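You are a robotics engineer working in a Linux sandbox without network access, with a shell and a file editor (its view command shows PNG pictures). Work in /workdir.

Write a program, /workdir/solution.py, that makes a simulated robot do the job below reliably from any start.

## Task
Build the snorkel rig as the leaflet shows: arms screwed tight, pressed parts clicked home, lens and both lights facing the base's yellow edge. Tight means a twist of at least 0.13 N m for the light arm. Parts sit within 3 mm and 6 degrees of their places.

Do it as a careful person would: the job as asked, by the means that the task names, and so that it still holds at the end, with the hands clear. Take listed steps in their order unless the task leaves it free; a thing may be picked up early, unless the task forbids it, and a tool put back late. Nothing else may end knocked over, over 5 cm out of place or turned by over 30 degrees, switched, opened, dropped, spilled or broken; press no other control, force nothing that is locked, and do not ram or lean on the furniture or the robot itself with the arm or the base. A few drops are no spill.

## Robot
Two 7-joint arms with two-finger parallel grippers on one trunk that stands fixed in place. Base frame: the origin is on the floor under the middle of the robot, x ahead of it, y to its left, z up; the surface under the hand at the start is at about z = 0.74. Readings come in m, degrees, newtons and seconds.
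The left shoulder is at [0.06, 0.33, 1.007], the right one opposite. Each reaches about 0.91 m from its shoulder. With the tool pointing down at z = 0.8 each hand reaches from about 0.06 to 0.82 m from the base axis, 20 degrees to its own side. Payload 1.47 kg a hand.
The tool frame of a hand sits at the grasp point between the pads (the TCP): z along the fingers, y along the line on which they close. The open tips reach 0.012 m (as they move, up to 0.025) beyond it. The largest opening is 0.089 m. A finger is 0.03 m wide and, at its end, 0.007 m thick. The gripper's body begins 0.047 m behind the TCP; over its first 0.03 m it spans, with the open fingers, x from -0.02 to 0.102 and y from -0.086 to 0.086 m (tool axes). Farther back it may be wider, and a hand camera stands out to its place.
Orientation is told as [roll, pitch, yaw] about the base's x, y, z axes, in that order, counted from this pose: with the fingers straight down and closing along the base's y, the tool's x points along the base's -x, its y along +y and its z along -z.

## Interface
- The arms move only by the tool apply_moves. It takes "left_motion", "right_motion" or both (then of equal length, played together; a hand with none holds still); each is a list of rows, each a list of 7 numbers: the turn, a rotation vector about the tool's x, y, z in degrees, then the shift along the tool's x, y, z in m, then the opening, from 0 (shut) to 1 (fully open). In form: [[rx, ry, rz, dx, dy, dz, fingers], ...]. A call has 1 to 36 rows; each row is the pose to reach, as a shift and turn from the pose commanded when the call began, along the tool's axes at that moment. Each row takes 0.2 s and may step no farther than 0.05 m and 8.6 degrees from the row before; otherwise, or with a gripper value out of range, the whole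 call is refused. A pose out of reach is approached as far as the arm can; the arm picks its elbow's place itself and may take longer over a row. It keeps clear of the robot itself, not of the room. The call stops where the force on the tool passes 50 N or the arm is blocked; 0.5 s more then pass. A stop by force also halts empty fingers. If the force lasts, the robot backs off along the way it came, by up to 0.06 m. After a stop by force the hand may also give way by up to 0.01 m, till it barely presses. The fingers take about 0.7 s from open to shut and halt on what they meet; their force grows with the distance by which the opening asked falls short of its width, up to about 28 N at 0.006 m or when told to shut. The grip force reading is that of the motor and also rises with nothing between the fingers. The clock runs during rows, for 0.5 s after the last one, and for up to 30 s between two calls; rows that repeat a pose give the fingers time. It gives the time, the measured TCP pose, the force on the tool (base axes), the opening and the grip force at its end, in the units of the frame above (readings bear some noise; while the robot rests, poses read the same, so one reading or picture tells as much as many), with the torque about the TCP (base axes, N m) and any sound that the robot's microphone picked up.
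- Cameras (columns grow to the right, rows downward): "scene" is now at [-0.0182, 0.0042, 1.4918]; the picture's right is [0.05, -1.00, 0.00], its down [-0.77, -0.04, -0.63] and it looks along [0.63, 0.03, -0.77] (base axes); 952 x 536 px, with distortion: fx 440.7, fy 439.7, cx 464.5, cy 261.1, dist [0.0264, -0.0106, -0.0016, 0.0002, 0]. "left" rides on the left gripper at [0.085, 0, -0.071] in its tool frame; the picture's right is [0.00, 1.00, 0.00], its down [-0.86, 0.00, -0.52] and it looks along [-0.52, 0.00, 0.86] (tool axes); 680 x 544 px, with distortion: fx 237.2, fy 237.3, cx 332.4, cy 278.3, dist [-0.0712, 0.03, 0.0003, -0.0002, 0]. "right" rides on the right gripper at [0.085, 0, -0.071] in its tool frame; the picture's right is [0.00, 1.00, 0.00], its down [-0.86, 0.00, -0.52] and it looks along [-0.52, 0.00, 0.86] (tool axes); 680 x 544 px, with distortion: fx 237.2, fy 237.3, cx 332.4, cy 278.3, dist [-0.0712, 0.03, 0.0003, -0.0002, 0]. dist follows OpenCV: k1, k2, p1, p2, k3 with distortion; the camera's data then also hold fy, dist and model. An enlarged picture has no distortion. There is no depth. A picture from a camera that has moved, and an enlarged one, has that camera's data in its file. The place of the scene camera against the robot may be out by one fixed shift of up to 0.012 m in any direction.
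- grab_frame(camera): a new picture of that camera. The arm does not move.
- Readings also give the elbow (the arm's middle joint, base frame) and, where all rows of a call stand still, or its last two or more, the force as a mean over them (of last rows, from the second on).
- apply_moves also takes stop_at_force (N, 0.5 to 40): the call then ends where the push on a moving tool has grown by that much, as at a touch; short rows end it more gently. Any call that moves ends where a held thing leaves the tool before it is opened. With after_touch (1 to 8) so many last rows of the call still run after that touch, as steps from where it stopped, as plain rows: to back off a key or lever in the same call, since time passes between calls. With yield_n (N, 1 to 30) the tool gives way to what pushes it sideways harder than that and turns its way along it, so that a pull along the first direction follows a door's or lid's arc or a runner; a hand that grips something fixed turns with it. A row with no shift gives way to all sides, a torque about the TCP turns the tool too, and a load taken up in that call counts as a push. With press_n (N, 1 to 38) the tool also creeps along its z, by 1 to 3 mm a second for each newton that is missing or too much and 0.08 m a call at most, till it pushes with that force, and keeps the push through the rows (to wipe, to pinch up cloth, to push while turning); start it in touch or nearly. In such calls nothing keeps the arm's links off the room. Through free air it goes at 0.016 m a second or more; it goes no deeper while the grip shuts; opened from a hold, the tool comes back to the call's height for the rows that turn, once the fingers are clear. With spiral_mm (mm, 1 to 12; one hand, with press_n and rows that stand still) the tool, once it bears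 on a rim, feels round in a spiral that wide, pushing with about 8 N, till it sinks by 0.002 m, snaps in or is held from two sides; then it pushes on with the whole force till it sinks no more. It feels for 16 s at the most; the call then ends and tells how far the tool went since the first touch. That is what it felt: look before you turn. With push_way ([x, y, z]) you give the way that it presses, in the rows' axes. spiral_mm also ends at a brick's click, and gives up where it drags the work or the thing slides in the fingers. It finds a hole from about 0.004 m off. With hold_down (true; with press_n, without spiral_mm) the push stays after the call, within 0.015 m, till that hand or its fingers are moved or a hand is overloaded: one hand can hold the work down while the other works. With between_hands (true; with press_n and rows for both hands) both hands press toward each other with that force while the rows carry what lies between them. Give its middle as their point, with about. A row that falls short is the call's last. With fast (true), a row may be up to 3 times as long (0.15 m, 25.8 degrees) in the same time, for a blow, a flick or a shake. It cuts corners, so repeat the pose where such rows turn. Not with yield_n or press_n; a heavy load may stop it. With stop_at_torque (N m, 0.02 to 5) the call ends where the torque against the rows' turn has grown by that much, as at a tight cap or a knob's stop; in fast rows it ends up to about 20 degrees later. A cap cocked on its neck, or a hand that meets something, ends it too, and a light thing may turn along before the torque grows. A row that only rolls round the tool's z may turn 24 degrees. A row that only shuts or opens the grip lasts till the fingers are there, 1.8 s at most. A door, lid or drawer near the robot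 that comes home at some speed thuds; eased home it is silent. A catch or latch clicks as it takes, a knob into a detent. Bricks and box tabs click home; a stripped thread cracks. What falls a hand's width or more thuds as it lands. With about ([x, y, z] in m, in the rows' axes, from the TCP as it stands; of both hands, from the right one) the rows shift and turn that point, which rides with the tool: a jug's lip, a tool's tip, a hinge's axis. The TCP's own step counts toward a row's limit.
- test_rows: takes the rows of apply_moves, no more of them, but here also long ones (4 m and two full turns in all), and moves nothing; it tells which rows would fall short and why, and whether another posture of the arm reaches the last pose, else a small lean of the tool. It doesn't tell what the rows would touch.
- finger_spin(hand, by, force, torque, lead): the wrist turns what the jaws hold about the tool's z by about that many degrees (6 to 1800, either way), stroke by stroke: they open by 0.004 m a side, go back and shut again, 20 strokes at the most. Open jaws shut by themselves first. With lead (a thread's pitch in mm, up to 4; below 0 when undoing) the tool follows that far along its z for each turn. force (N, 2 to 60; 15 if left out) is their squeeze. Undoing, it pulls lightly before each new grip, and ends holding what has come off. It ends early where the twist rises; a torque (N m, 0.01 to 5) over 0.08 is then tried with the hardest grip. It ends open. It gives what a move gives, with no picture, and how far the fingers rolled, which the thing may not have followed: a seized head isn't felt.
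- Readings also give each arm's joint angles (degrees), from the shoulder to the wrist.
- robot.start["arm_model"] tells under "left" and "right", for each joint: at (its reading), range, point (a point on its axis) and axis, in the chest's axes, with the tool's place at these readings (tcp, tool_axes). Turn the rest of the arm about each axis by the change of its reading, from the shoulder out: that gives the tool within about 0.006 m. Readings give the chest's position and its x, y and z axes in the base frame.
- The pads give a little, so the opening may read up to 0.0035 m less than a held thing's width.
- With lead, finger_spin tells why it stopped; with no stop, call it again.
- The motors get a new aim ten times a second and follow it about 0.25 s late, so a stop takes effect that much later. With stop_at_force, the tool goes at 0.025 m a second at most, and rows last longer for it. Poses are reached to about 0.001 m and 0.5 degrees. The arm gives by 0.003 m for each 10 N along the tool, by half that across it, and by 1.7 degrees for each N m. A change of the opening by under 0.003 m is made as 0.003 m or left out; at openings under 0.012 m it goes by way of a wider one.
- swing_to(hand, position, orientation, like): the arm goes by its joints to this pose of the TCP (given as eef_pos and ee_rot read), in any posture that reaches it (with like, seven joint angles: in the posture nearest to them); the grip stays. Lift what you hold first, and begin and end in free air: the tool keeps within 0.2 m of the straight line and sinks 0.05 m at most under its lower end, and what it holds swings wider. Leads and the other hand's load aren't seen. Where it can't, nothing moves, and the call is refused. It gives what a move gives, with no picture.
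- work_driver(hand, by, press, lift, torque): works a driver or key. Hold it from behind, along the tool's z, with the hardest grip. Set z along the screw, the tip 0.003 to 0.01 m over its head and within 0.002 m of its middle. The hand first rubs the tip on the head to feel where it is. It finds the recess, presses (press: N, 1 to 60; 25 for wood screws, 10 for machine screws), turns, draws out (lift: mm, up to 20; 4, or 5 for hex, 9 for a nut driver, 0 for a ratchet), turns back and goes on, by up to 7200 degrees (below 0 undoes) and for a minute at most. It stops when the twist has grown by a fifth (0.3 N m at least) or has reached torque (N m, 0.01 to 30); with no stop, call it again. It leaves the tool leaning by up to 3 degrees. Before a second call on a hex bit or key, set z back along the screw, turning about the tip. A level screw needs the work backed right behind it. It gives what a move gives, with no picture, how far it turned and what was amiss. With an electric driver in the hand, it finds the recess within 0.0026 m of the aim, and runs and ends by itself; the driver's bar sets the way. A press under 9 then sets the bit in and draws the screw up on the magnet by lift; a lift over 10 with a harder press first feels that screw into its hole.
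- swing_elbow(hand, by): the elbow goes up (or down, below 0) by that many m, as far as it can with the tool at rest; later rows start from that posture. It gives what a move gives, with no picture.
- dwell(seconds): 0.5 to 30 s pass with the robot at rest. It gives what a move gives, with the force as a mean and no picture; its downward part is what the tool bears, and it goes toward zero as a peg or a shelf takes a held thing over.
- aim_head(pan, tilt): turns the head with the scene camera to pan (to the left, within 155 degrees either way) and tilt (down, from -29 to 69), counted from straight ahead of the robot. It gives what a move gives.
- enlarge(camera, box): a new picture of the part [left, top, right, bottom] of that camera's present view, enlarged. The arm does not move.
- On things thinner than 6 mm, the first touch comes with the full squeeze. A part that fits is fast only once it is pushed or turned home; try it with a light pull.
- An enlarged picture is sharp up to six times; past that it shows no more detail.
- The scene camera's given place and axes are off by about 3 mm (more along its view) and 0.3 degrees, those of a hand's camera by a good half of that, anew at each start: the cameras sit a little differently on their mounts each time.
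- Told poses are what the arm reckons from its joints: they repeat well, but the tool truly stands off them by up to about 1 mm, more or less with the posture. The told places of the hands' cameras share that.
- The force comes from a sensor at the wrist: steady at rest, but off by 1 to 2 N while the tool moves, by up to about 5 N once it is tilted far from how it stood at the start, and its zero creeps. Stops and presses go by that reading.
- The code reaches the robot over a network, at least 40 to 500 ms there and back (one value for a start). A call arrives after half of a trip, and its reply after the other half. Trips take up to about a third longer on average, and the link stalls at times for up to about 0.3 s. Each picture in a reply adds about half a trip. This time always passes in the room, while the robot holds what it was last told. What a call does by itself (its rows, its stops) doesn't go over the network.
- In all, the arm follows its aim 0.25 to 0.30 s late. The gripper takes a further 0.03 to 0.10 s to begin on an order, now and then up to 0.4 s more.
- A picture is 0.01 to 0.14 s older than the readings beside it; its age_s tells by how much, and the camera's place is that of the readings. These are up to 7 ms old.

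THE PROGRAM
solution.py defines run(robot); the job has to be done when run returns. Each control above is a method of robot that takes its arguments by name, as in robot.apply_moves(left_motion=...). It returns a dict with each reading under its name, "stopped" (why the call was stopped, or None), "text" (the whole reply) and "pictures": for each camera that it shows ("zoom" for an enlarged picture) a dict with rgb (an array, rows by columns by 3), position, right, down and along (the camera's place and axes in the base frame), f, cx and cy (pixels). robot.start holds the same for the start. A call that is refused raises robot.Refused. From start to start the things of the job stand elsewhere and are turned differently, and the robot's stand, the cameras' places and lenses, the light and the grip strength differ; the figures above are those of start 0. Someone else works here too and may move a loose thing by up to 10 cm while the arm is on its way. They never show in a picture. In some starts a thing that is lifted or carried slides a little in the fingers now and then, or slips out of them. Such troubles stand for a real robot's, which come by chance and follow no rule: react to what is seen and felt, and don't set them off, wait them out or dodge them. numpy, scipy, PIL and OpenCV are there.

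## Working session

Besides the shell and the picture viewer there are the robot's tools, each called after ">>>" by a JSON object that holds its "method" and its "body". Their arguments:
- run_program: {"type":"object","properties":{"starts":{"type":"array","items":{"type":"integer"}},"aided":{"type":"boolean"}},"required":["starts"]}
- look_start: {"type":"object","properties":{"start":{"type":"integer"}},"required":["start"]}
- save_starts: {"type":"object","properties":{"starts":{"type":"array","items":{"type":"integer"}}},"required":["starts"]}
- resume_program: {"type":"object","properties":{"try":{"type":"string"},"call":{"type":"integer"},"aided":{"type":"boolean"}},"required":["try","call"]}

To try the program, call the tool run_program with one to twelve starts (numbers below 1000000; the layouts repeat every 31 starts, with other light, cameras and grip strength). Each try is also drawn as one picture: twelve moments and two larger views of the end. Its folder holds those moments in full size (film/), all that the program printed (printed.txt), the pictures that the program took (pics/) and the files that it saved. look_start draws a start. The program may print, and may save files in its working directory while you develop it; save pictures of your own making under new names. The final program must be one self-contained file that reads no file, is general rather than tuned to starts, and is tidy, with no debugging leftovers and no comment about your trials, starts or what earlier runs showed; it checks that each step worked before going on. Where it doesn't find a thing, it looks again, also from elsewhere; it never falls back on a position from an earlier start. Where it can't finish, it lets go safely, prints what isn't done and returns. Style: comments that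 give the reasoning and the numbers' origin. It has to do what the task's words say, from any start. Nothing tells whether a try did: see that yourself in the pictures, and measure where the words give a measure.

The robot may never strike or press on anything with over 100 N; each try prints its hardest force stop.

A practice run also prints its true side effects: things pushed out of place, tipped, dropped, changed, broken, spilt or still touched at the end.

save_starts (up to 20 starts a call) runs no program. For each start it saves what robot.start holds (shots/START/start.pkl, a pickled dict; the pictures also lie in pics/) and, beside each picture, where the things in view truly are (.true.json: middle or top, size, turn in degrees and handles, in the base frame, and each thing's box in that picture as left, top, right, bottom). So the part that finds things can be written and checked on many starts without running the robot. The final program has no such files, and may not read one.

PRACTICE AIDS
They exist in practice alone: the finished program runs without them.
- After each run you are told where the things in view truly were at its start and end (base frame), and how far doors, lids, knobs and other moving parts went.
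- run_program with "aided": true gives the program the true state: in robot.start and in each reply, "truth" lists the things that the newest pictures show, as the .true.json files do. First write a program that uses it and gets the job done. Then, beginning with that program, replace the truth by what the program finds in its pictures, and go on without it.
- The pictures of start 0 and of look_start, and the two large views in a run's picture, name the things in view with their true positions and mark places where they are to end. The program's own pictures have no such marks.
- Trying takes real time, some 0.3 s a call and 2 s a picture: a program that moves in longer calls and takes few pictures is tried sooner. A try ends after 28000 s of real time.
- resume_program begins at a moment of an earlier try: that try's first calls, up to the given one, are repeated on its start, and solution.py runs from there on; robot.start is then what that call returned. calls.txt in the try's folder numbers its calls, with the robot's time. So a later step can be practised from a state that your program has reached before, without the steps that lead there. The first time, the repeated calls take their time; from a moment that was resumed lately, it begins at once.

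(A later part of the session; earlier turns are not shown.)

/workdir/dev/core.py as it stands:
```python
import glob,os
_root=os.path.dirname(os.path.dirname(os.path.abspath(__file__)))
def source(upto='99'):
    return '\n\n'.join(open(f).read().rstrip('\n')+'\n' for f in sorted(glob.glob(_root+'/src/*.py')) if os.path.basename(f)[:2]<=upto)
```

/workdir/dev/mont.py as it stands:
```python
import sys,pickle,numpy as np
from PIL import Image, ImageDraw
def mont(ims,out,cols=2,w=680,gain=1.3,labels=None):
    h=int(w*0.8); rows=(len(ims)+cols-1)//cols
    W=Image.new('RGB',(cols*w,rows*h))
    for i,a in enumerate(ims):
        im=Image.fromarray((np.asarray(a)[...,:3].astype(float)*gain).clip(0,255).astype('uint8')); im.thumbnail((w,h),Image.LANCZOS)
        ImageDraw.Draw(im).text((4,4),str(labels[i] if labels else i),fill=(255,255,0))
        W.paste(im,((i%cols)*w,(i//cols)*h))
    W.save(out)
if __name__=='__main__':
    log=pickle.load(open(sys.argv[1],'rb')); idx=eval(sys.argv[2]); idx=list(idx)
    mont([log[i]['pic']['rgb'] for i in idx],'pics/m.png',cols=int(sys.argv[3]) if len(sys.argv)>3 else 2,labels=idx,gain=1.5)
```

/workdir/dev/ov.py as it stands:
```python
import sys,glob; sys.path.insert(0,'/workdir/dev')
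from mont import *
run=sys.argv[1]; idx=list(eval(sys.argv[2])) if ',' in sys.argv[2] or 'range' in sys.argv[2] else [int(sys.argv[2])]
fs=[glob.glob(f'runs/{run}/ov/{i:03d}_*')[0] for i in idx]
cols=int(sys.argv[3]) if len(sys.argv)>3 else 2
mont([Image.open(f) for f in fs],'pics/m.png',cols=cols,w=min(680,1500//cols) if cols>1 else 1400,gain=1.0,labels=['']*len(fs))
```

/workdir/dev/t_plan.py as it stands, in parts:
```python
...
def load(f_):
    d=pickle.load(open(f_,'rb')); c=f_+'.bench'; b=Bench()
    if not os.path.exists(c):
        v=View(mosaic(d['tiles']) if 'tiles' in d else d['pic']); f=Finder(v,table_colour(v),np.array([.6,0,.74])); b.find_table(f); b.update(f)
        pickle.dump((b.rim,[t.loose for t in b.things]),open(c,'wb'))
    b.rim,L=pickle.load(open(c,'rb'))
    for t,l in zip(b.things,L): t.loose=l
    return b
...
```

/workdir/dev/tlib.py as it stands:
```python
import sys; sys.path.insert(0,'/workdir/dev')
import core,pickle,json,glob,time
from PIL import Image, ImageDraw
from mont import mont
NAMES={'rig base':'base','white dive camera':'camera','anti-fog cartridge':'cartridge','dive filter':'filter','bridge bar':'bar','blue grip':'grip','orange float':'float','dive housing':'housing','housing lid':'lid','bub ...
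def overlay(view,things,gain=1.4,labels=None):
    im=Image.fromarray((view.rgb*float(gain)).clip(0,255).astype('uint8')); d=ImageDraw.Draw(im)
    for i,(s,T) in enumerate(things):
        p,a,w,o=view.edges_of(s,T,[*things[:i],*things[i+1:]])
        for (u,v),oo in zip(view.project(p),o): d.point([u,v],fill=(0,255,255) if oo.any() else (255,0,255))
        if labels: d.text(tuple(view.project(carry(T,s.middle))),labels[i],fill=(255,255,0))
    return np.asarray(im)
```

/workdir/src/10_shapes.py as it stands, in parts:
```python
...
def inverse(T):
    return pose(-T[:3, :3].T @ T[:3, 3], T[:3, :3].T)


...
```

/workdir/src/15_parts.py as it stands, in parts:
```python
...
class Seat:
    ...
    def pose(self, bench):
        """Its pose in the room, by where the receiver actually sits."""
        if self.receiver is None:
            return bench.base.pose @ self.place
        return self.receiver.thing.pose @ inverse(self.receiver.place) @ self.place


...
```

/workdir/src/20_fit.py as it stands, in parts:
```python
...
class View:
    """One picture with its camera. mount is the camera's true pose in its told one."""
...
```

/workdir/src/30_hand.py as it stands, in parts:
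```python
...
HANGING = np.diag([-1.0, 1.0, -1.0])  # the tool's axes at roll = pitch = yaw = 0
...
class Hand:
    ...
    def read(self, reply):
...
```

View /workdir/pics/m.png

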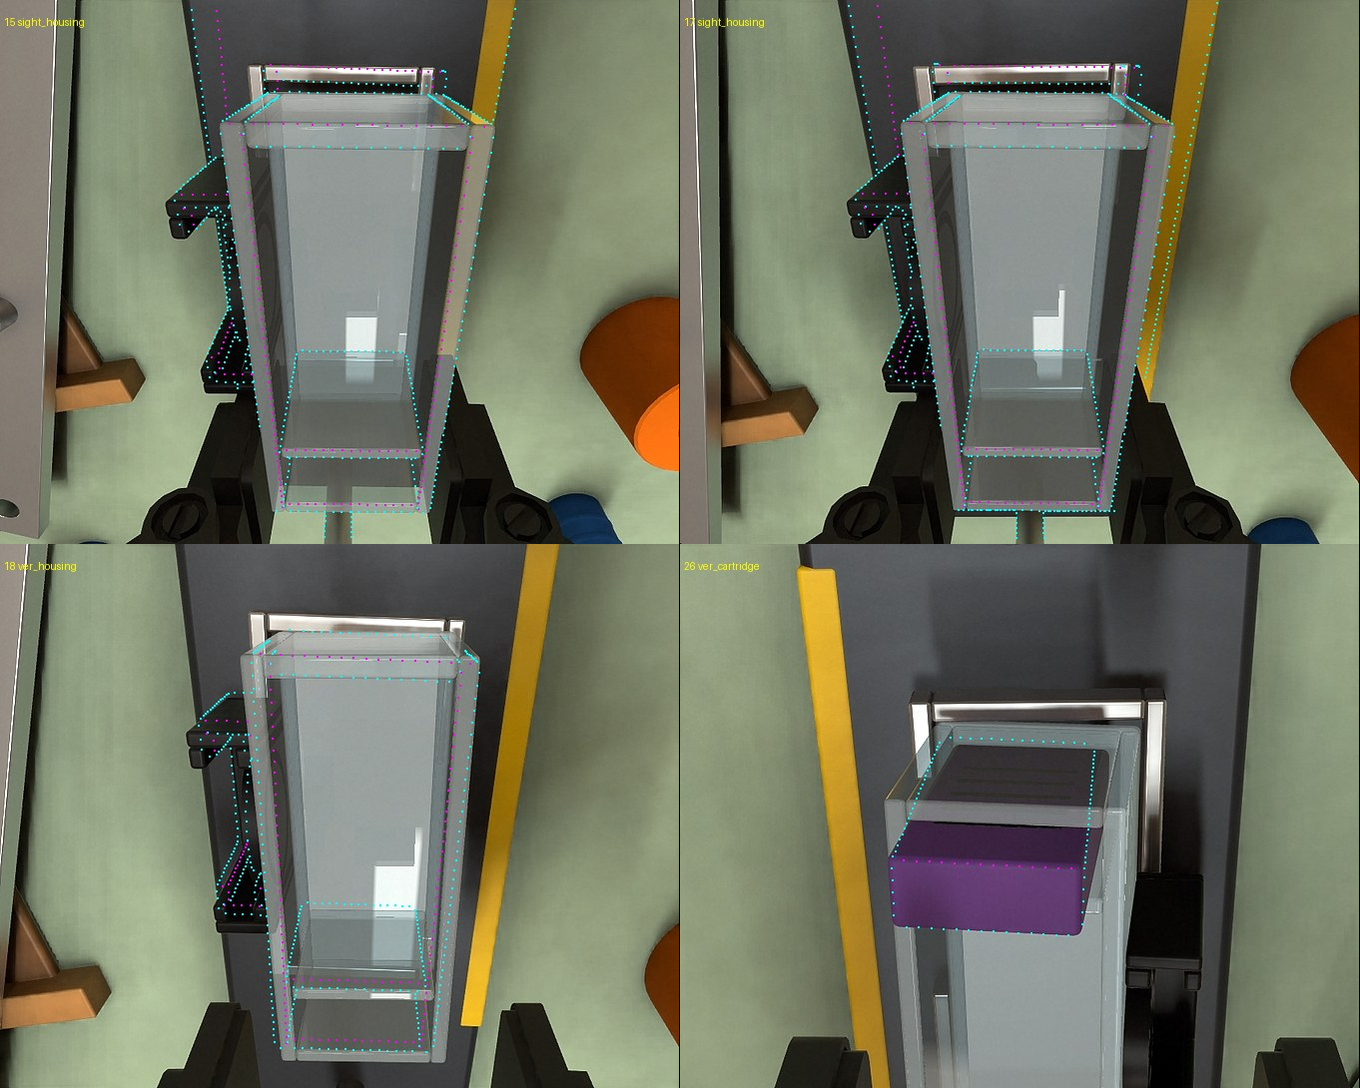

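```bash
cd /workdir && cat > dev/lg <<'E'
#!/bin/bash
# lg RUN [from-pattern [n]]
grep -v "text: \[\]\|route.*held" /workdir/runs/$1/log.txt | sed 's/, .push_way.: \[[^]]*\]//; s/stopped in row [0-9]* ([a-z]* hand)://; s/; the commanded.*//; s/the force on the tool changed by as much as was asked/FORCE/; s/apply_moves/mv/; s/stop=None//; s/  */ /g; s/\[ /[/g' | cut -c1-${W:-190}
E
chmod +x dev/lg; dev/lg 010_start4 | grep -v "inspect\| go \|text:" | sed -n '58,175p'
```

```text
[239s c122] sight base d[0.2 -0.2 0.1]r[-0. 0.1 -0.1] met0.61 recv d[-0.4 -0.1 0.6]r[0.2 1.4 0.3] tool-pose d[0.6 -0.8 -44.5]r[0.7 0.1 0. ] ['#31']
[244s c126] PUSH start d[-0.1 -0.4 41.4]r[-0.2 -0.1 -0. ] [0.2 0.1 -0.6]
[248s c127] mv r {'stop_at_force': 5} -> p[586.3 -79.7 822.6] F[0.4, 0.0, 0.0] T[0.03, 0.06, 0.01] w28.8 stop= FORCE
[248s c127] PUSH guarded d[0.3 0.2 2.2]r[-0.2 -0.1 -0. ] [0.4 0. 0. ]
[250s c128] mv r {'press_n': 12} -> p[586.9 -79.1 822.6] F[-3.2, -1.9, 12.0] T[-0.07, 0.37, 0.0] w28.8 
[250s c128] PUSH press12 d[0.9 0.8 2.2]r[-0.2 0. 0.1] [-3.2 -1.9 12. ]
[252s c129] mv r {'press_n': 25} -> p[587. -78.7 822.3] F[-8.4, -5.0, 24.5] T[-0.1, 0.41, 0.01] w28.8 
[252s c129] PUSH press25 d[1. 1.2 1.9]r[-0.1 -0.3 0.1] [-8.4 -5. 24.5]
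[254s c130] PUSH ease d[1. 1.1 1.9]r[-0. -0.4 -0.1] [-5. -3.2 18. ]
[257s c133] verify cartridge d[0.9 1.1 2.5]r[-0.2 -2.4 0.2] [0.97] err[-0.5 -2. 0. ] yaw88.0 tilt0 #32
[257s c133] ===== camera [-8. 0. 13.2] cpu37
[257s c133] route camera 0.9s n=98 r0(0.7)d12w27 r1(1.2)d12w27
[266s c138] mv r {'stop_at_force': 4} -> p[399.5 -128.9 804.6] F[0.1, -0.2, -0.5] T[0.03, 0.02, 0.0] w44.7 
[275s c146] hold camera w30.0 d[0.1 0. -0.3]r[-0.6 0.2 -2.6] [0.57 0.57 0.56 0.53 0.38 0.51 0.47 0.48 0.36 0.24 0.27] err[-0.6 -1.1 1.4] yaw59.0 tilt0 #35
[282s c148] hold camera w30.0 d[1.6 -0.6 -0.1]r[0.4 0.2 3.1] [0.87] err[-0.8 -0.8 0.5] yaw-95.0 tilt2 
[282s c148] sight base d[-0.3 -1.2 0.4]r[-0. -0. 0.2] met0.55 recv d[-0.3 -0.1 0.6]r[0.2 1.4 -0. ] tool-pose d[-0.4 -0. -59.7]r[0.1 0.4 3.1] ['#36']
[287s c153] hold camera w30.0 d[-1.5 0.4 1.6]r[0.2 -0.6 -0.2] [0.77] err[-0.7 0.7 0.3] yaw-92.0 tilt2 
[287s c153] sight base d[-0.2 -0.2 0.7]r[0. 0. 0.] met0.60 recv d[-0.2 -0. 0.6]r[0.3 1.3 -0.3] tool-pose d[0.5 -0.3 -42.7]r[-0.6 0.5 -0.3] ['#37']
[292s c158] hold camera w30.0 d[-0.7 -0.3 0.7]r[0.2 -0.4 -0.3] [0.79] err[-0.8 1.7 -0.9] yaw-92.0 tilt1 
[292s c158] sight base d[0.1 0. 0.2]r[0. 0. 0.1] met0.62 recv d[-0.1 0.1 0.8]r[0.4 1.2 -0.2] tool-pose d[-0.5 -0.4 -44.1]r[-0.4 0.1 -0.1] ['#38']
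[298s c163] hold camera w30.0 d[0.9 0.1 -0.3]r[-0.2 0.3 0.1] [0.83] err[-1. 0.7 -0.4] yaw-92.0 tilt1 
[298s c163] sight base d[-0.1 -0.2 0.2]r[-0. 0. -0.] met0.65 recv d[0.1 0.2 1.2]r[0.4 1. 0. ] tool-pose d[0.6 -0.1 -45.1]r[0.2 -0. 0.4] ['#39']
[299s c164] PUSH start d[-0.1 0. 41.2]r[-0.1 0. -0.3] [0.2 0. -1.5]
[301s c165] mv r {'stop_at_force': 5} -> p[587.5 -39.5 857.2] F[0.4, 0.4, -0.6] T[-0.03, 0.01, 0.01] w30.0 stop= FORCE
[301s c165] PUSH guarded d[0.3 0.6 35.2]r[-0.2 0. -0.3] [0.4 0.4 -0.6]
[308s c166] mv r {'press_n': 10, 'spiral_mm': 3} -> p[588. -35. 820.7] F[-0.1, -0.1, -0.4] T[0.01, 0.02, 0.01] w30.0 stop= it sank and bears again, or is held from two sides
[308s c166] PUSH spiral d[0.8 5.1 -1.3]r[-1. 0.2 0. ] [-0.1 -0.1 -0.4]
[310s c167] mv r {'press_n': 12} -> p[588.1 -34.8 820.4] F[-6.2, -4.0, 11.1] T[-0.01, 0.16, 0.01] w30.0 
[310s c167] PUSH press12 d[0.9 5.3 -1.6]r[-0.8 0.1 0. ] [-6.2 -4. 11.1]
[312s c168] mv r {'press_n': 25} -> p[588.3 -34.7 820.3] F[-12.7, -7.7, 24.0] T[-0.13, 0.34, 0.01] w30.0 
[312s c168] PUSH press25 d[1.1 5.4 -1.7]r[-0.8 0.1 0. ] [-12.7 -7.7 24. ]
[314s c169] PUSH ease d[1.1 5.4 -1.6]r[-0.8 0.1 0. ] [-9.5 -5.9 17.8]
[318s c172] verify camera d[1. -0.1 6.6]r[-0.1 2.6 -2.1] [0.54] err[-1.5 -5.8 5.7] yaw-92.0 tilt0 #40
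[318s c172] ===== lid [0. 0. 45.] cpu39
[318s c172] route lid 0.3s n=8 r0(0.6)d16w45 r1(0.6)d16w45
[330s c177] mv r {'stop_at_force': 4} -> p[332.3 -297.7 771.6] F[0.4, 0.0, -0.5] T[-0.01, 0.05, 0.0] w63.3 
[338s c185] hold lid w44.7 d[0.6 -0.4 -0.4]r[0.1 0.1 0.3] [0.74] err[-1.3 -1.2 -0.8] yaw83.0 tilt0 #43
[341s c186] mv r {} -> p[437.3 -196.3 852.2] F[0.2, -0.1, -0.5] T[0.0, 0.02, 0.0] w0.0 stop= the held thing left the tool
[341s c186] TROUBLE the lid slipped out
[345s c191] update 0.2s new: [('lid', 0.83, '[367.9 -264. 740.1]y94.4l0.1')] #44
[345s c191] ===== lid [0. 0. 45.] cpu42
[345s c191] route lid 0.3s n=12 r0(0.6)d16w45 r1(0.6)d16w45
[359s c196] mv r {'stop_at_force': 4} -> p[368.1 -262.6 771.9] F[0.2, -0.3, -0.5] T[0.05, 0.02, 0.0] w63.3 
[367s c203] hold lid w44.7 d[0.2 -1.4 0.4]r[-0. 0.2 0.3] [0.74] err[-1. -1.4 -0.2] yaw94.0 tilt0 #47
[372s c205] hold lid w44.7 d[0.4 0.4 -0.4]r[0.1 -0.1 -0. ] [0.71] err[-0.2 -1.1 -0.6] yaw89.0 tilt1 
[372s c205] sight base d[0.5 2.1 -0.2]r[-0. 0.1 -0.1] met0.54 recv d[-0.7 0.5 1.4]r[0.2 0.5 0.2] tool-pose d[0.2 3. -42.4]r[-0.5 0.1 -0. ] ['#48']
[377s c210] hold lid w44.7 d[-0.5 0.4 0.5]r[-0.1 0. 0. ] [0.71] err[-0.7 -1.6 -0.7] yaw89.0 tilt1 
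[377s c210] sight base d[-0.3 -0.2 0.2]r[-0. 0. -0.] met0.60 recv d[-0.7 0.3 1.6]r[0.1 0.3 -0.1] tool-pose d[-0.7 0.3 -25.9]r[-0.1 0.1 -0.3] ['#49']
[383s c215] hold lid w44.7 d[-0.1 -0.2 0. ]r[-0. 0. 0.] [0.71] err[-0.9 -1.4 -0.3] yaw89.0 tilt1 
[383s c215] sight base d[-0.3 0.3 0.4]r[0. 0.1 0. ] met0.64 recv d[-0.9 0.6 1.5]r[0.2 0. 0.3] tool-pose d[0.6 -0.1 -25.9]r[-0.4 0.2 0.1] ['#50']
[386s c218] hold lid w44.7 d[0.3 0.2 -0.2]r[0.1 -0. 0. ] [0.73] err[-1. -1.4 -0.2] yaw89.0 tilt0 
[386s c218] sight base d[0.1 -0.5 0.3]r[0. 0. -0.] met0.68 recv d[-1.2 0.7 1.5]r[0.2 -0.1 0.2] tool-pose d[-0.2 -0.4 -26.8]r[0.1 0. 0. ] ['#51']
[391s c222] PUSH start d[-0.4 0.4 21.9]r[-0.1 -0. -0. ] [0.5 0. -0.6]
[394s c223] mv r {'stop_at_force': 5} -> p[587.5 -45.4 821. ] F[0.4, -0.4, 0.5] T[0.04, 0.11, -0.01] w44.7 stop= FORCE
[394s c223] PUSH guarded d[0.2 -0.5 0.2]r[-0.1 0.1 -0. ] [0.4 -0.4 0.5]
[396s c224] mv r {'press_n': 12} -> p[587.9 -45.3 820.5] F[-5.3, -3.5, 11.4] T[-0.01, 0.29, -0.15] w44.7 
[396s c224] PUSH press12 d[0.6 -0.4 -0.3]r[-0.1 0.1 -0.3] [-5.3 -3.5 11.4]
[398s c225] mv r {'press_n': 25} -> p[587.8 -45.8 819.5] F[-12.4, -8.6, 24.6] T[-0.08, 0.63, -0.06] w44.7 {'heard': 'snap'}
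[398s c225] PUSH press25 d[0.5 -0.9 -1.3]r[0. 0.3 -0.2] [-12.4 -8.6 24.6]
[399s c226] PUSH ease d[0.5 -0.9 -1.3]r[0. 0.3 -0.2] [-8.4 -6.1 16.6]
[403s c229] verify lid d[-0.7 0.3 0. ]r[0.2 -0.3 -0.1] [0.69] err[-1.5 -1.3 -0.4] yaw88.0 tilt0 #52
[403s c229] ===== filter [-8. -26.4 13.4] cpu44
[403s c229] route filter 1.2s n=144 r0(1.0)d8w22 r0(1.0)d8w22
[415s c234] mv r {'stop_at_force': 4} -> p[628.7 -470.6 831.9] F[0.1, -0.3, -0.3] T[0.04, 0.01, 0.0] w39.9 
[424s c242] hold filter w21.9 d[0.1 0.3 1.4]r[0.3 0.2 0.1] [0.93] err[-1.2 -1.3 0.2] yaw-75.0 tilt0 #55
[429s c244] hold filter w21.9 d[-0.5 1.1 0.2]r[-0. -0.1 0.1] [0.92] err[-1.6 -0.9 -0.5] yaw-91.0 tilt1 
[429s c244] sight base d[0.8 -0.4 -0.3]r[0. -0.1 -0. ] met0.61 recv d[-1.2 0.7 1.5]r[0.2 -0.1 0.2] tool-pose d[0.7 0.5 -80.4]r[-0. -0.3 -0.3] ['#56']
[434s c249] hold filter w21.9 d[0.2 -0.7 -0.4]r[-0. -0. -0.] [0.91] err[-2.1 -0.6 -0.3] yaw-91.0 tilt1 
[434s c249] sight base d[-0.4 -0.3 -0.7]r[0. -0.1 -0.1] met0.72 recv d[-1.2 0.7 1.5]r[0.2 -0.1 0.2] tool-pose d[-0.5 -1. -64.4]r[-0. -0.5 -0.3] ['#57']
[439s c254] hold filter w21.9 d[-0. 0.4 0.2]r[0. 0. -0.] [0.92] err[-1.9 -1.4 -0.6] yaw-91.0 tilt0 
[439s c254] sight base d[-0. 0. -0.3]r[0. -0.1 0. ] met0.73 recv d[-1.2 0.7 1.5]r[0.2 -0.1 0.2] tool-pose d[0.6 -0.2 -63.5]r[-0. -0. -0.4] ['#58']
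[444s c259] hold filter w21.9 d[0.2 -0.4 0.1]r[-0. 0. 0.] [0.91] err[-1.8 -0.5 0.4] yaw-91.0 tilt0 
[444s c259] sight base d[0.1 0. 0. ]r[0. -0.1 0. ] met0.76 recv d[-1.2 0.7 1.5]r[0.2 -0.1 0.2] tool-pose d[0.6 -0.2 -64.5]r[-0. -0.1 -0.3] ['#59']
[450s c263] PUSH start d[-0.5 0.7 60.2]r[0. 0.1 0.3] [0.3 0.1 -0.2]
[452s c264] mv r {'stop_at_force': 5} -> p[560. -34.5 869. ] F[0.5, -0.2, -0.4] T[0.03, 0.07, 0.01] w21.9 stop= FORCE
[452s c264] PUSH guarded d[-0.7 0.9 28.5]r[0. 0.1 0.3] [0.5 -0.2 -0.4]
[454s c265] mv r {'press_n': 12} -> p[559.8 -34.9 845.6] F[0.1, 0.0, -0.3] T[-0.01, 0.01, 0.0] w21.9 
[454s c265] PUSH press12 d[-0.9 0.5 5.1]r[0. 0.1 0.3] [0.1 0. -0.3]
[457s c266] mv r {'press_n': 25} -> p[561.2 -34.8 839.2] F[-11.2, -7.3, 25.4] T[-0.22, 0.31, -0.05] w21.9 
[457s c266] PUSH press25 d[0.5 0.6 -1.3]r[0.1 -0.1 0.1] [-11.2 -7.3 25.4]
[458s c267] PUSH ease d[0.4 0.6 -1.3]r[0.1 -0.2 0.1] [-7.4 -5. 17.3]
[462s c270] verify filter d[-1.7 0.8 1.5]r[0.4 0.1 1.2] [0.92] err[-0.1 -1.1 1. ] yaw-92.0 tilt0 #60
[462s c270] ===== grip [-100. 0. 10.] cpu46
[462s c270] route grip 0.1s n=7 l0(0.2)d42w30 l0(0.2)d42w30
[477s c276] mv l {'stop_at_force': 4} -> p[632.4 125.8 805.5] F[0.2, 0.4, 0.2] T[-0.06, 0.02, 0.0] w47.7 
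[486s c284] hold grip w27.3 d[-11.2 1.8 -1.9]r[-0.1 -13.1 -0. ] [0.57 0.57 0.62 0.68 0.57 0.4 0.49 0.58 0.54 0.39 0.43] err[-3.8 -1.7 -0.5] yaw141.0 tilt0 #63
[489s c286] hold grip w27.3 d[-12.4 -0.3 3. ]r[0.1 -13.6 0.1] [0.61 0.61 0.59 0.6 0.69 0.64 0.66 0.6 0.48 0.53 0.47] err[-4.3 0.4 -9. ] yaw108.0 tilt13 
[489s c286] sight base d[1. -0.9 -0. ]r[0. 0. 0.3] met0.46 tool-pose d[-5.5 1.7 -119.9]r[-7.1 -11.8 0.2] ['#64']
[495s c291] hold grip w27.3 d[19.1 -0.5 16.3]r[0.8 25. 0.2] [0.56 0.56 0.63 0.55 0.59 0.69 0.62 0.39 0.45 0.68 0.7 ] err[2.1 -4.5 -20.1] yaw105.0 tilt27 
[495s c291] sight base d[0.2 -0.3 0.4]r[0.1 0.1 -0.1] met0.76 tool-pose d[11.6 -5.5 -96.7]r[12.5 21.7 -0.4] ['#65']
[501s c296] hold grip w27.3 d[-2.3 0.4 -1.1]r[-0.3 -2. -0. ] [0.75] err[-6.3 0.3 -19. ] yaw109.0 tilt2 
[501s c296] sight base d[0.6 0.3 0. ]r[0. 0. 1.1] met0.51 tool-pose d[-1.6 0.7 -110.8]r[-0.7 -1.9 1. ] ['#66']
[507s c301] hold grip w27.3 d[0.2 0.3 -0. ]r[0. -0.3 0. ] [0.74] err[-5.2 -0.2 -18.9] yaw110.0 tilt4 
[507s c301] sight base d[0.1 -0.1 0. ]r[0. -0. 0.] met0.53 tool-pose d[-0.5 0.8 -109.9]r[-0.2 -0.4 -0.2] ['#67']
[512s c305] PUSH start d[-0.8 -0.8 106. ]r[0.2 0.4 0.2] [0. 0.6 -0.2]
[514s c306] mv l {'stop_at_force': 5} -> p[591.3 54.2 919.9] F[-0.2, 0.7, 0.2] T[-0.07, -0.09, -0.01] w27.3 stop= FORCE
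[514s c306] PUSH guarded d[-0.3 0.1 85.1]r[-0.2 -0. 0.2] [-0.2 0.7 0.2]
[516s c307] mv l {'press_n': 12} -> p[593.2 52.7 919.6] F[0.9, 2.1, 11.0] T[0.04, -0.07, -0.02] w27.3 
[516s c307] PUSH press12 d[1.6 -1.4 84.8]r[-0.3 -0.5 0.3] [0.9 2.1 11. ]
[519s c308] mv l {'press_n': 25} -> p[595.8 50.9 917.2] F[4.4, 0.8, 22.4] T[-0.03, -0.21, -0.04] w27.3 
[519s c308] PUSH press25 d[4.2 -3.2 82.4]r[-0.8 -1.4 0.3] [4.4 0.8 22.4]
[520s c309] PUSH ease d[4. -3. 82.4]r[-0.9 -1.5 0.3] [6.1 -0.6 15.1]
[524s c312] verify grip d[0.2 -3.3 0.5]r[-2.2 0.1 -0. ] [0.15] #68
[524s c312] ===== grip [100. 0. 10.] cpu48
[524s c312] route grip 0.1s n=2 r0(0.2)d42w30 r0(0.2)d42w30
[538s c318] mv r {'stop_at_force': 4} -> p[495.1 -25.8 805.3] F[0.2, -0.1, -0.3] T[0.03, 0.03, 0.0] w48.0 
[547s c326] hold grip w27.3 d[-22.6 0.2 -4.3]r[0.1 -26. 0. ] [0.6 0.6 0.64 0.63 0.59 0.51 0.38 0.68 0.64 0.38 0.36] err[-4.6 -2.5 0.2] yaw-105.0 tilt0 #71
[551s c328] hold grip w27.3 d[15.2 0.9 14.9]r[-0.2 22.7 -0.2] [0.65 0.65 0.62 0.66 0.61 0.7 0.67 0.54 0.35 0.76 0.8 ] err[0. -0.4 -12. ] yaw-118.0 tilt26 
[551s c328] sight base d[-1.4 0.6 0. ]r[-0. -0. -1.] met0.58 tool-pose d[5.8 3.6 -114.1]r[-4.9 22.3 -1.2] ['#72']
[556s c333] hold grip w27.3 d[1.8 -1.1 0.9]r[0.9 3.2 0. ] [0.68 0.68 0.67 0.56 0.53 0.41 0.44 0.57 0.5 0.38 0.39] err[-6.4 -2.7 -11.7] yaw-122.0 tilt3 
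[556s c333] sight base d[0.1 2.8 0.1]r[0. -0. 0.1] met0.65 tool-pose d[2.3 4.5 -109.3]r[-1.4 2.7 -0. ] ['#73']
[562s c338] hold grip w27.3 d[-1.4 0.5 0.6]r[-0.6 -0.3 -0. ] [0.71] err[-7.9 -3.1 -12.1] yaw-122.0 tilt1 
[562s c338] sight base d[0.3 -0.9 -0.1]r[0. 0. -1.2] met0.42 tool-pose d[-0.8 -0.6 -109.8]r[1. -0.1 -1.2] ['#74']
[567s c343] hold grip w27.3 d[0.9 -0. -0.5]r[-0.1 0.5 -0. ] [0.7] err[-7.5 -1.9 -11.5] yaw-123.0 tilt1 
[567s c343] sight base d[0.4 0.3 -0.1]r[0. 0. 0.] met0.44 tool-pose d[0.5 -0.1 -110.7]r[0.5 0.4 0. ] ['#75']
[572s c347] PUSH start d[0.3 -0.8 106.4]r[-0.5 0.1 -0. ] [0.5 0.1 -1. ]
[575s c348] mv r {'stop_at_force': 5} -> p[588.8 -143.7 921.5] F[0.4, -0.1, -0.6] T[-0.03, 0.04, 0.0] w27.3 stop= FORCE
[575s c348] PUSH guarded d[0.2 -0.9 91.9]r[-0.5 0.1 -0. ] [0.4 -0.1 -0.6]
```

```bash
cd /workdir && dev/lg 010_start4 | grep -v " go \|text:" | sed -n '/575s c348/,$p' | cut -c1-170 | head -70; python3 dev/ov.py 010_start4 62,63,64,67,39,40 3
```

```text
[575s c348] mv r {'stop_at_force': 5} -> p[588.8 -143.7 921.5] F[0.4, -0.1, -0.6] T[-0.03, 0.04, 0.0] w27.3 stop= FORCE
[575s c348] PUSH guarded d[0.2 -0.9 91.9]r[-0.5 0.1 -0. ] [0.4 -0.1 -0.6]
[577s c349] mv r {'press_n': 12} -> p[592. -142.8 920.5] F[1.1, -0.9, 10.5] T[-0.07, 0.09, 0.02] w27.3 
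[577s c349] PUSH press12 d[3.4 0. 90.9]r[-0.2 -0.6 -0. ] [1.1 -0.9 10.5]
[579s c350] mv r {'press_n': 25} -> p[589.8 -143. 899.9] F[-5.5, -2.9, 16.9] T[-0.09, 0.16, 0.0] w29.7 
[579s c350] PUSH press25 d[1.2 -0.2 70.3]r[-0.3 -0.4 -0.1] [-5.5 -2.9 16.9]
[580s c351] PUSH ease d[0.7 -0.2 69.1]r[-0.4 -0.3 -0. ] [-3.1 -1.9 8.4]
[584s c354] verify grip d[0.1 1.4 -0.1]r[0.2 0.2 0. ] [0.79] err[-1.1 0. -0.2] yaw-125.0 tilt0 #76
[584s c354] ===== bar [0. 0. 95.] cpu50
[584s c354] route bar 6.3s n=624 r12(2.8)d3w8 r10(2.8)d3w8 r0(2.3)d6w28 r0(1.5)d6w28
[596s c357] inspect bar r [722. -153.4 740.5]y-101.9l1.5 d[3.8 1.9 -1.1]r[-0.8 1. -0.9] [0.71 0.86 0.78 0.27] err[-1.2 -0.3 1. ] yaw-102.0 tilt0 #77
[601s c359] mv r {'stop_at_force': 4} -> p[727.5 -154.4 775.4] F[0.7, 0.5, -0.6] T[-0.08, 0.08, -0.01] w26.1 
[601s c360] inspect bar r [721.7 -153.5 740.7]y-102.0l0.8 d[-0.3 -0.1 0.2]r[0.5 0.6 -0.1] [0.65] err[-1.4 -0.5 1.2] yaw-102.0 tilt0 #78
[606s c364] hold bar w9.9 d[-0.1 0.6 0.6]r[0.2 -0.4 0.1] [0.76] err[-0.4 -0.6 0.5] yaw-102.0 tilt0 #79
[616s c366] hold bar w9.9 d[-0.2 0.8 -0.3]r[-0.1 -1.1 0.1] [0.79] err[-0.9 -0.8 1.5] yaw-90.0 tilt1 #80
[620s c368] mv r {'stop_at_force': 2} -> p[405.9 1.4 775.7] F[0.6, 0.4, -0.5] T[-0.03, 0.06, 0.0] w9.9 stop= FORCE
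[623s c370] route bar 0.2s n=22 r0(2.3)d6w28 r0(1.5)d6w28
[628s c373] inspect bar r [399.4 1.6 738.8]y-90.2l3.8 d[-0.8 1.7 -1.2]r[-0.2 3.8 -0.2] [0.89 0.87 0.52 0.23] err[-1. 0.7 -0.7] yaw-90.0 tilt0 #81
[633s c375] mv r {'stop_at_force': 4} -> p[400.9 1.6 765.8] F[0.3, 0.0, -0.4] T[0.01, 0.03, 0.0] w45.9 
[633s c376] inspect bar r [399.8 1.1 739.9]y-90.2l0.7 d[0.4 -0.5 1.1]r[-0.2 -3.3 0. ] [0.86] err[-1.1 0.2 0.4] yaw-90.0 tilt0 #82
[639s c381] hold bar w27.9 d[-0. -0.8 0.2]r[0. -0.3 0.3] [0.76] err[-0.7 -0.3 -0.1] yaw-90.0 tilt0 #83
[642s c384] hold bar w27.9 d[-0.9 0.5 0.1]r[-0.3 0.1 0. ] [0.79] err[-0.6 -0. 0.5] yaw-92.0 tilt1 
[642s c384] sight base d[-1.6 0.6 0.1]r[-0. -0. 0.9] met0.62 tool-pose d[-1.1 0.8 -42.4]r[-0.3 0.8 0.9] ['#84', '#85']
[649s c390] hold bar w27.9 d[0.5 -0. -0.4]r[-0.1 -0. -0. ] [0.81] err[-0.5 -0.6 0.3] yaw-91.0 tilt1 
[649s c390] sight base d[0.1 -0.5 0.1]r[-0. -0. -0.2] met0.70 tool-pose d[0.6 -2.1 -25.1]r[-0.1 0.3 -0.5] ['#86', '#87']
[655s c396] hold bar w27.9 d[0.8 -0.4 -0.3]r[0.1 0.1 -0. ] [0.8] err[-0.7 0.5 -0.2] yaw-91.0 tilt1 
[655s c396] sight base d[-0.2 0.6 0.2]r[-0. 0. 0.] met0.72 tool-pose d[-0.4 0.5 -25.4]r[-0.2 0.1 -0.5] ['#88', '#89']
[661s c402] hold bar w27.9 d[0.1 0.2 0.2]r[-0.1 -0. -0.1] [0.82] err[-0.7 0.3 0.4] yaw-91.0 tilt1 
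[661s c402] sight base d[0. -0. 0.1]r[-0. -0. -0.] met0.72 tool-pose d[-0.4 0.7 -24.9]r[-0.2 0.2 -0.5] ['#90', '#91']
[667s c406] PUSH start d[0.4 0.3 20.8]r[0.2 -0.2 0.1] [0.2 -0.1 -2.3]
[669s c407] mv r {'stop_at_force': 5} -> p[587. -44.2 862.5] F[-0.1, -0.2, 2.4] T[-0.36, 0.09, -0.02] w27.9 
[669s c407] PUSH guarded d[0.5 0.4 -0.4]r[-0.6 -0.2 0.1] [-0.1 -0.2 2.4]
[671s c408] mv r {'press_n': 12} -> p[587.5 -44.2 853.8] F[-1.9, -2.0, 8.2] T[-0.35, 0.1, 0.02] w27.9 
[671s c408] PUSH press12 d[1. 0.4 -9.1]r[-0.5 -0.4 0.1] [-1.9 -2. 8.2]
[674s c409] mv r {'press_n': 25} -> p[587.7 -44.1 852.1] F[-9.9, -6.6, 23.1] T[-0.22, 0.29, 0.04] w27.9 
[674s c409] PUSH press25 d[1.2 0.5 -10.8]r[0.1 -0.5 0.2] [-9.9 -6.6 23.1]
[675s c410] PUSH ease d[1.2 0.5 -11. ]r[0. -0.5 0.2] [-6.1 -4.4 15.8]
[679s c413] verify bar d[1.4 0.8 -8.5]r[-0.1 -5.9 -0. ] [0.67] err[-1.4 -1.6 1.9] yaw-92.0 tilt7 #92
[679s c413] ===== arm [-100. 0. 103.] cpu66
[679s c413] route arm 0.1s n=2 l0(0.2)d42w16 l0(0.3)d42w16
[689s c417] inspect arm l [617.8 306.3 750.8]y0.1l0.5 d[0.9 0.6 -1.2]r[-0.3 0.5 0.1] [0.78 0.76] #93
[694s c419] mv l {'stop_at_force': 4} -> p[619. 303.6 839.4] F[-0.4, 0.6, 0.6] T[-0.07, -0.07, 0.0] w33.3 
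[695s c420] TROUBLE the hand met something over the arm
[699s c425] update 0.0s new: [] #94
[699s c425] ===== arm [-100. 0. 103.] cpu67
[699s c425] route arm 0.1s n=2 l1(0.2)d42w16 l0(0.3)d42w16
[706s c428] inspect arm l [617.3 306.7 750.3]y-30.0l0.5 d[-0.5 0.4 -0.5]r[0.3 -0. -0.1] [0.87 0.85] #95
[710s c430] mv l {'stop_at_force': 4} -> p[618.4 303.6 839. ] F[-0.1, 0.6, 0.5] T[-0.08, -0.03, 0.0] w33.3 
[712s c431] TROUBLE the hand met something over the arm
[715s c436] update 0.0s new: [] #96
[715s c436] ===== arm [-100. 0. 103.] cpu68
[715s c436] route arm 0.1s n=7 l1(0.3)d42w16 l0(0.3)d42w16
[724s c439] inspect arm l [616.8 307.3 750.5]y-60.1l0.2 d[-0.5 0.6 0.2]r[-0. -0.4 -0. ] [0.93 0.91] #97
[728s c441] mv l {'stop_at_force': 4} -> p[617.3 304.6 839.1] F[0.1, 0.7, 0.6] T[-0.07, 0.0, 0.0] w33.3 
[730s c442] TROUBLE the hand met something over the arm
[734s c447] update 0.0s new: [] #98
[734s c447] ===== arm [-100. 0. 103.] cpu70
[734s c447] route arm 0.1s n=7 l0(0.3)d42w16 l0(0.3)d42w16
[742s c450] inspect arm l [618.6 306.6 750.9]y60.0l0.6 d[1.8 -0.7 0.4]r[-0.6 -0. 0.1] [0.92 0.9 ] #99
[746s c452] mv l {'stop_at_force': 4} -> p[619. 304.5 839.4] F[-0.4, 0.4, 0.4] T[-0.04, -0.07, 0.0] w33.3 
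[748s c453] TROUBLE the hand met something over the arm
[751s c458] update 0.0s new: [] #100
[751s c458] end cpu71
```

View /workdir/pics/m.png

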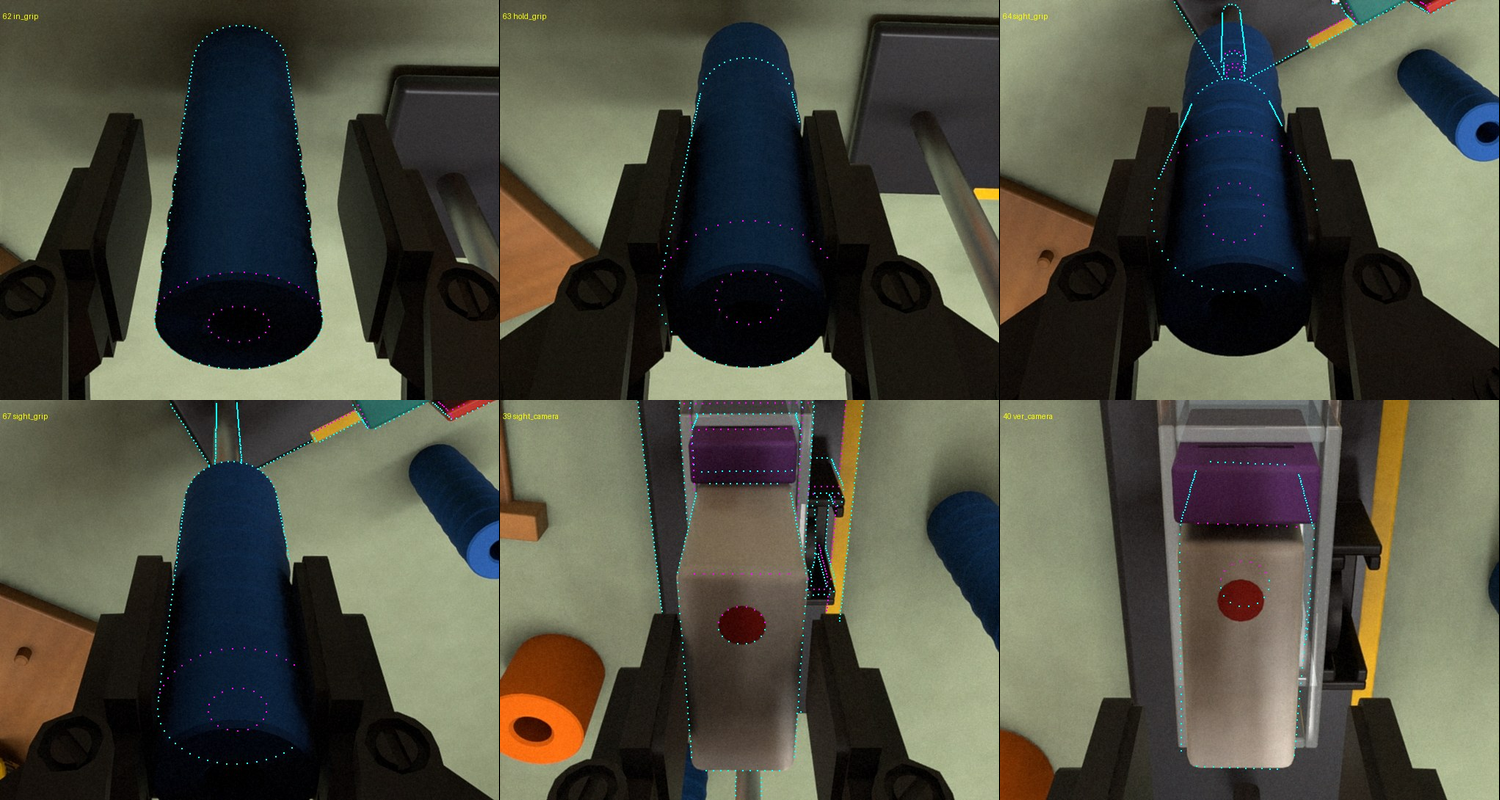

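```bash
cd /workdir && sed -n 97,108p runs/010_start4/calls.txt | cut -c1-250; ls runs/010_start4/pics | head -8; ls runs/010_start4/pics | wc -l; cat runs/010_start4/pics/$(ls runs/010_start4/pics | grep json | sed -n 30p) | cut -c1-700; du -sh runs; df -h . | tail -1
```

```text
97 208.8 s enlarge
98 210.4 s apply_moves
99 212.9 s apply_moves
100 213.3 s enlarge
101 214.8 s apply_moves
102 216.0 s apply_moves
103 217.1 s apply_moves
104 218.2 s apply_moves
105 219.6 s apply_moves
106 221.4 s apply_moves
107 221.9 s enlarge
108 225.6 s apply_moves
000_left.json
000_left.png
000_right.json
000_right.png
000_scene.json
000_scene.png
005_scene.json
005_scene.png
256
{"position": [0.5497, -0.452, 0.8769], "right": [-0.7811, -0.6245, -0.0004], "down": [-0.5363, 0.6704, 0.5129], "along": [-0.32, 0.4009, -0.8585], "f": 1169.4, "cx": 346.9, "cy": 116.4, "age_s": 0.025}
400M	runs
/dev/vda        252G  2.0G   80G   3% /
```

View /workdir/runs/010_start4/film.png

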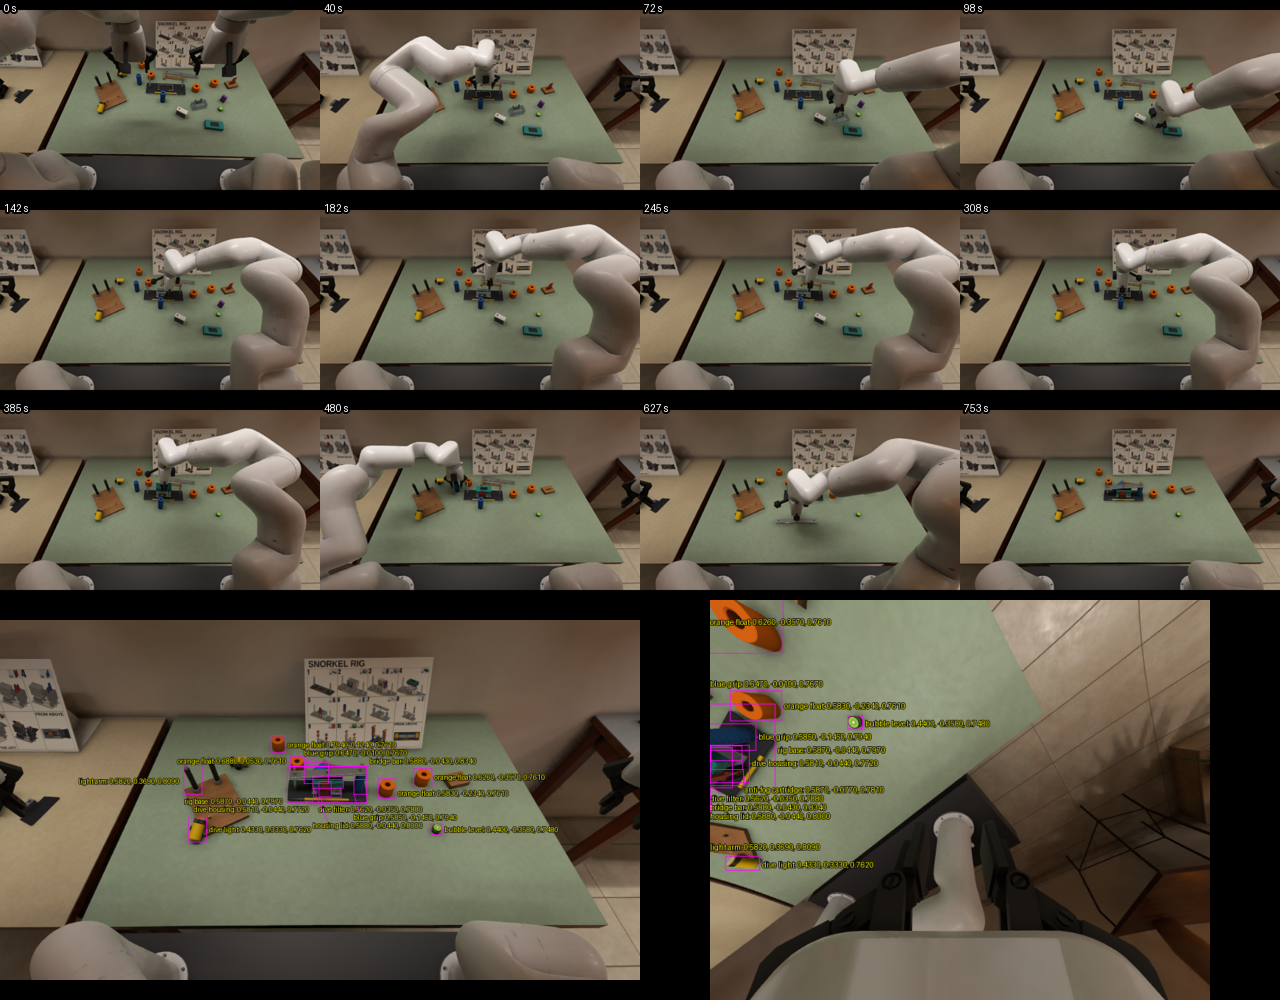

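```bash
cd /workdir && python3 - <<'E'
exec(open('/workdir/dev/tlib.py').read()); exec(core.source('40'))
np.set_printoptions(suppress=True,precision=4,linewidth=200)
ims=[]
for s in [0,1,2,3,4,5,31,32]:
    d=pickle.load(open(f'shots/{s}/start.pkl','rb'))
    for h in('left','right'):
        p=d['pictures'][h]; v=View(p); T=pose(d[h+'_eef_pos'],Rotation.from_euler('xyz',d[h+'_ee_rot'],degrees=True).as_matrix()@HANGING); M=inverse(T)@v.told
        print(s,h,d[h+'_ee_rot'],d[h+'_opening'],M[:3,3]*1e3,M[:3,2],v.focal,v.centre)
d=pickle.load(open(f'shots/1/start.pkl','rb')); im=d['pictures']['left']['rgb']
Image.fromarray(((im[250:420,180:490]/255.)**.6*255).astype('uint8')).resize((1395,765),Image.BICUBIC).save('pics/m.png')
E
```

```text
0 left [0.0, 0.0, 0.0] 0.0888 [ 84.1   0.5 -70.9] [-0.5173  0.0009  0.8558] [237.2 237.3] [332.4 278.3]
0 right [0.0, 0.0, 0.0] 0.0888 [ 84.1  -0.8 -71.7] [-0.5177  0.0006  0.8556] [237.2 237.3] [332.4 278.3]
1 left [0.0, 0.0, 0.1] 0.089 [ 84.4986   0.8475 -70.8   ] [-0.5164 -0.0007  0.8563] [237.2 237.3] [332.4 278.3]
1 right [0.0, -0.1, 0.0] 0.089 [ 83.9751  -0.3    -71.6467] [-0.515   0.0003  0.8572] [237.2 237.3] [332.4 278.3]
2 left [0.0, 0.0, 0.0] 0.0889 [ 84.8  -1.2 -70.8] [-0.5185 -0.0002  0.8551] [237.2 237.3] [332.4 278.3]
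2 right [0.0, 0.0, -0.1] 0.0889 [ 86.1985  -0.9504 -71.7   ] [-0.5183  0.0006  0.8552] [237.2 237.3] [332.4 278.3]
3 left [0.0, 0.1, 0.0] 0.0887 [ 84.8236  -1.5    -70.7521] [-0.5173 -0.0016  0.8558] [237.2 237.3] [332.4 278.3]
3 right [0.0, 0.0, 0.0] 0.0887 [ 86.3  -1.5 -72. ] [-0.5177 -0.0014  0.8556] [237.2 237.3] [332.4 278.3]
4 left [0.0, 0.0, 0.0] 0.0888 [ 85.   -0.7 -70.6] [-0.5169 -0.0013  0.8561] [237.2 237.3] [332.4 278.3]
4 right [0.0, 0.0, 0.0] 0.0888 [ 85.9  -0.4 -71.6] [-0.5169 -0.002   0.8561] [237.2 237.3] [332.4 278.3]
5 left [-0.1, 0.0, 0.0] 0.0889 [ 84.1     -0.0234 -70.7001] [-0.5179  0.0009  0.8554] [237.2 237.3] [332.4 278.3]
5 right [0.0, 0.0, 0.1] 0.0889 [ 84.2018  -0.953  -71.7   ] [-0.5182 -0.0006  0.8553] [237.2 237.3] [332.4 278.3]
31 left [0.0, 0.1, 0.0] 0.0889 [ 85.7234   0.     -70.6505] [-0.5172  0.0012  0.8559] [237.2 237.3] [332.4 278.3]
31 right [0.0, 0.0, 0.0] 0.0889 [ 85.4   1.5 -71.5] [-0.5168  0.0004  0.8561] [237.2 237.3] [332.4 278.3]
32 left [0.0, 0.0, 0.0] 0.0887 [ 86.   -0.8 -70.5] [-0.5169  0.0004  0.856 ] [237.2 237.3] [332.4 278.3]
32 right [0.0, -0.1, 0.0] 0.0887 [ 86.0747   1.1    -71.8503] [-0.5172  0.0001  0.8559] [237.2 237.3] [332.4 278.3]
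```

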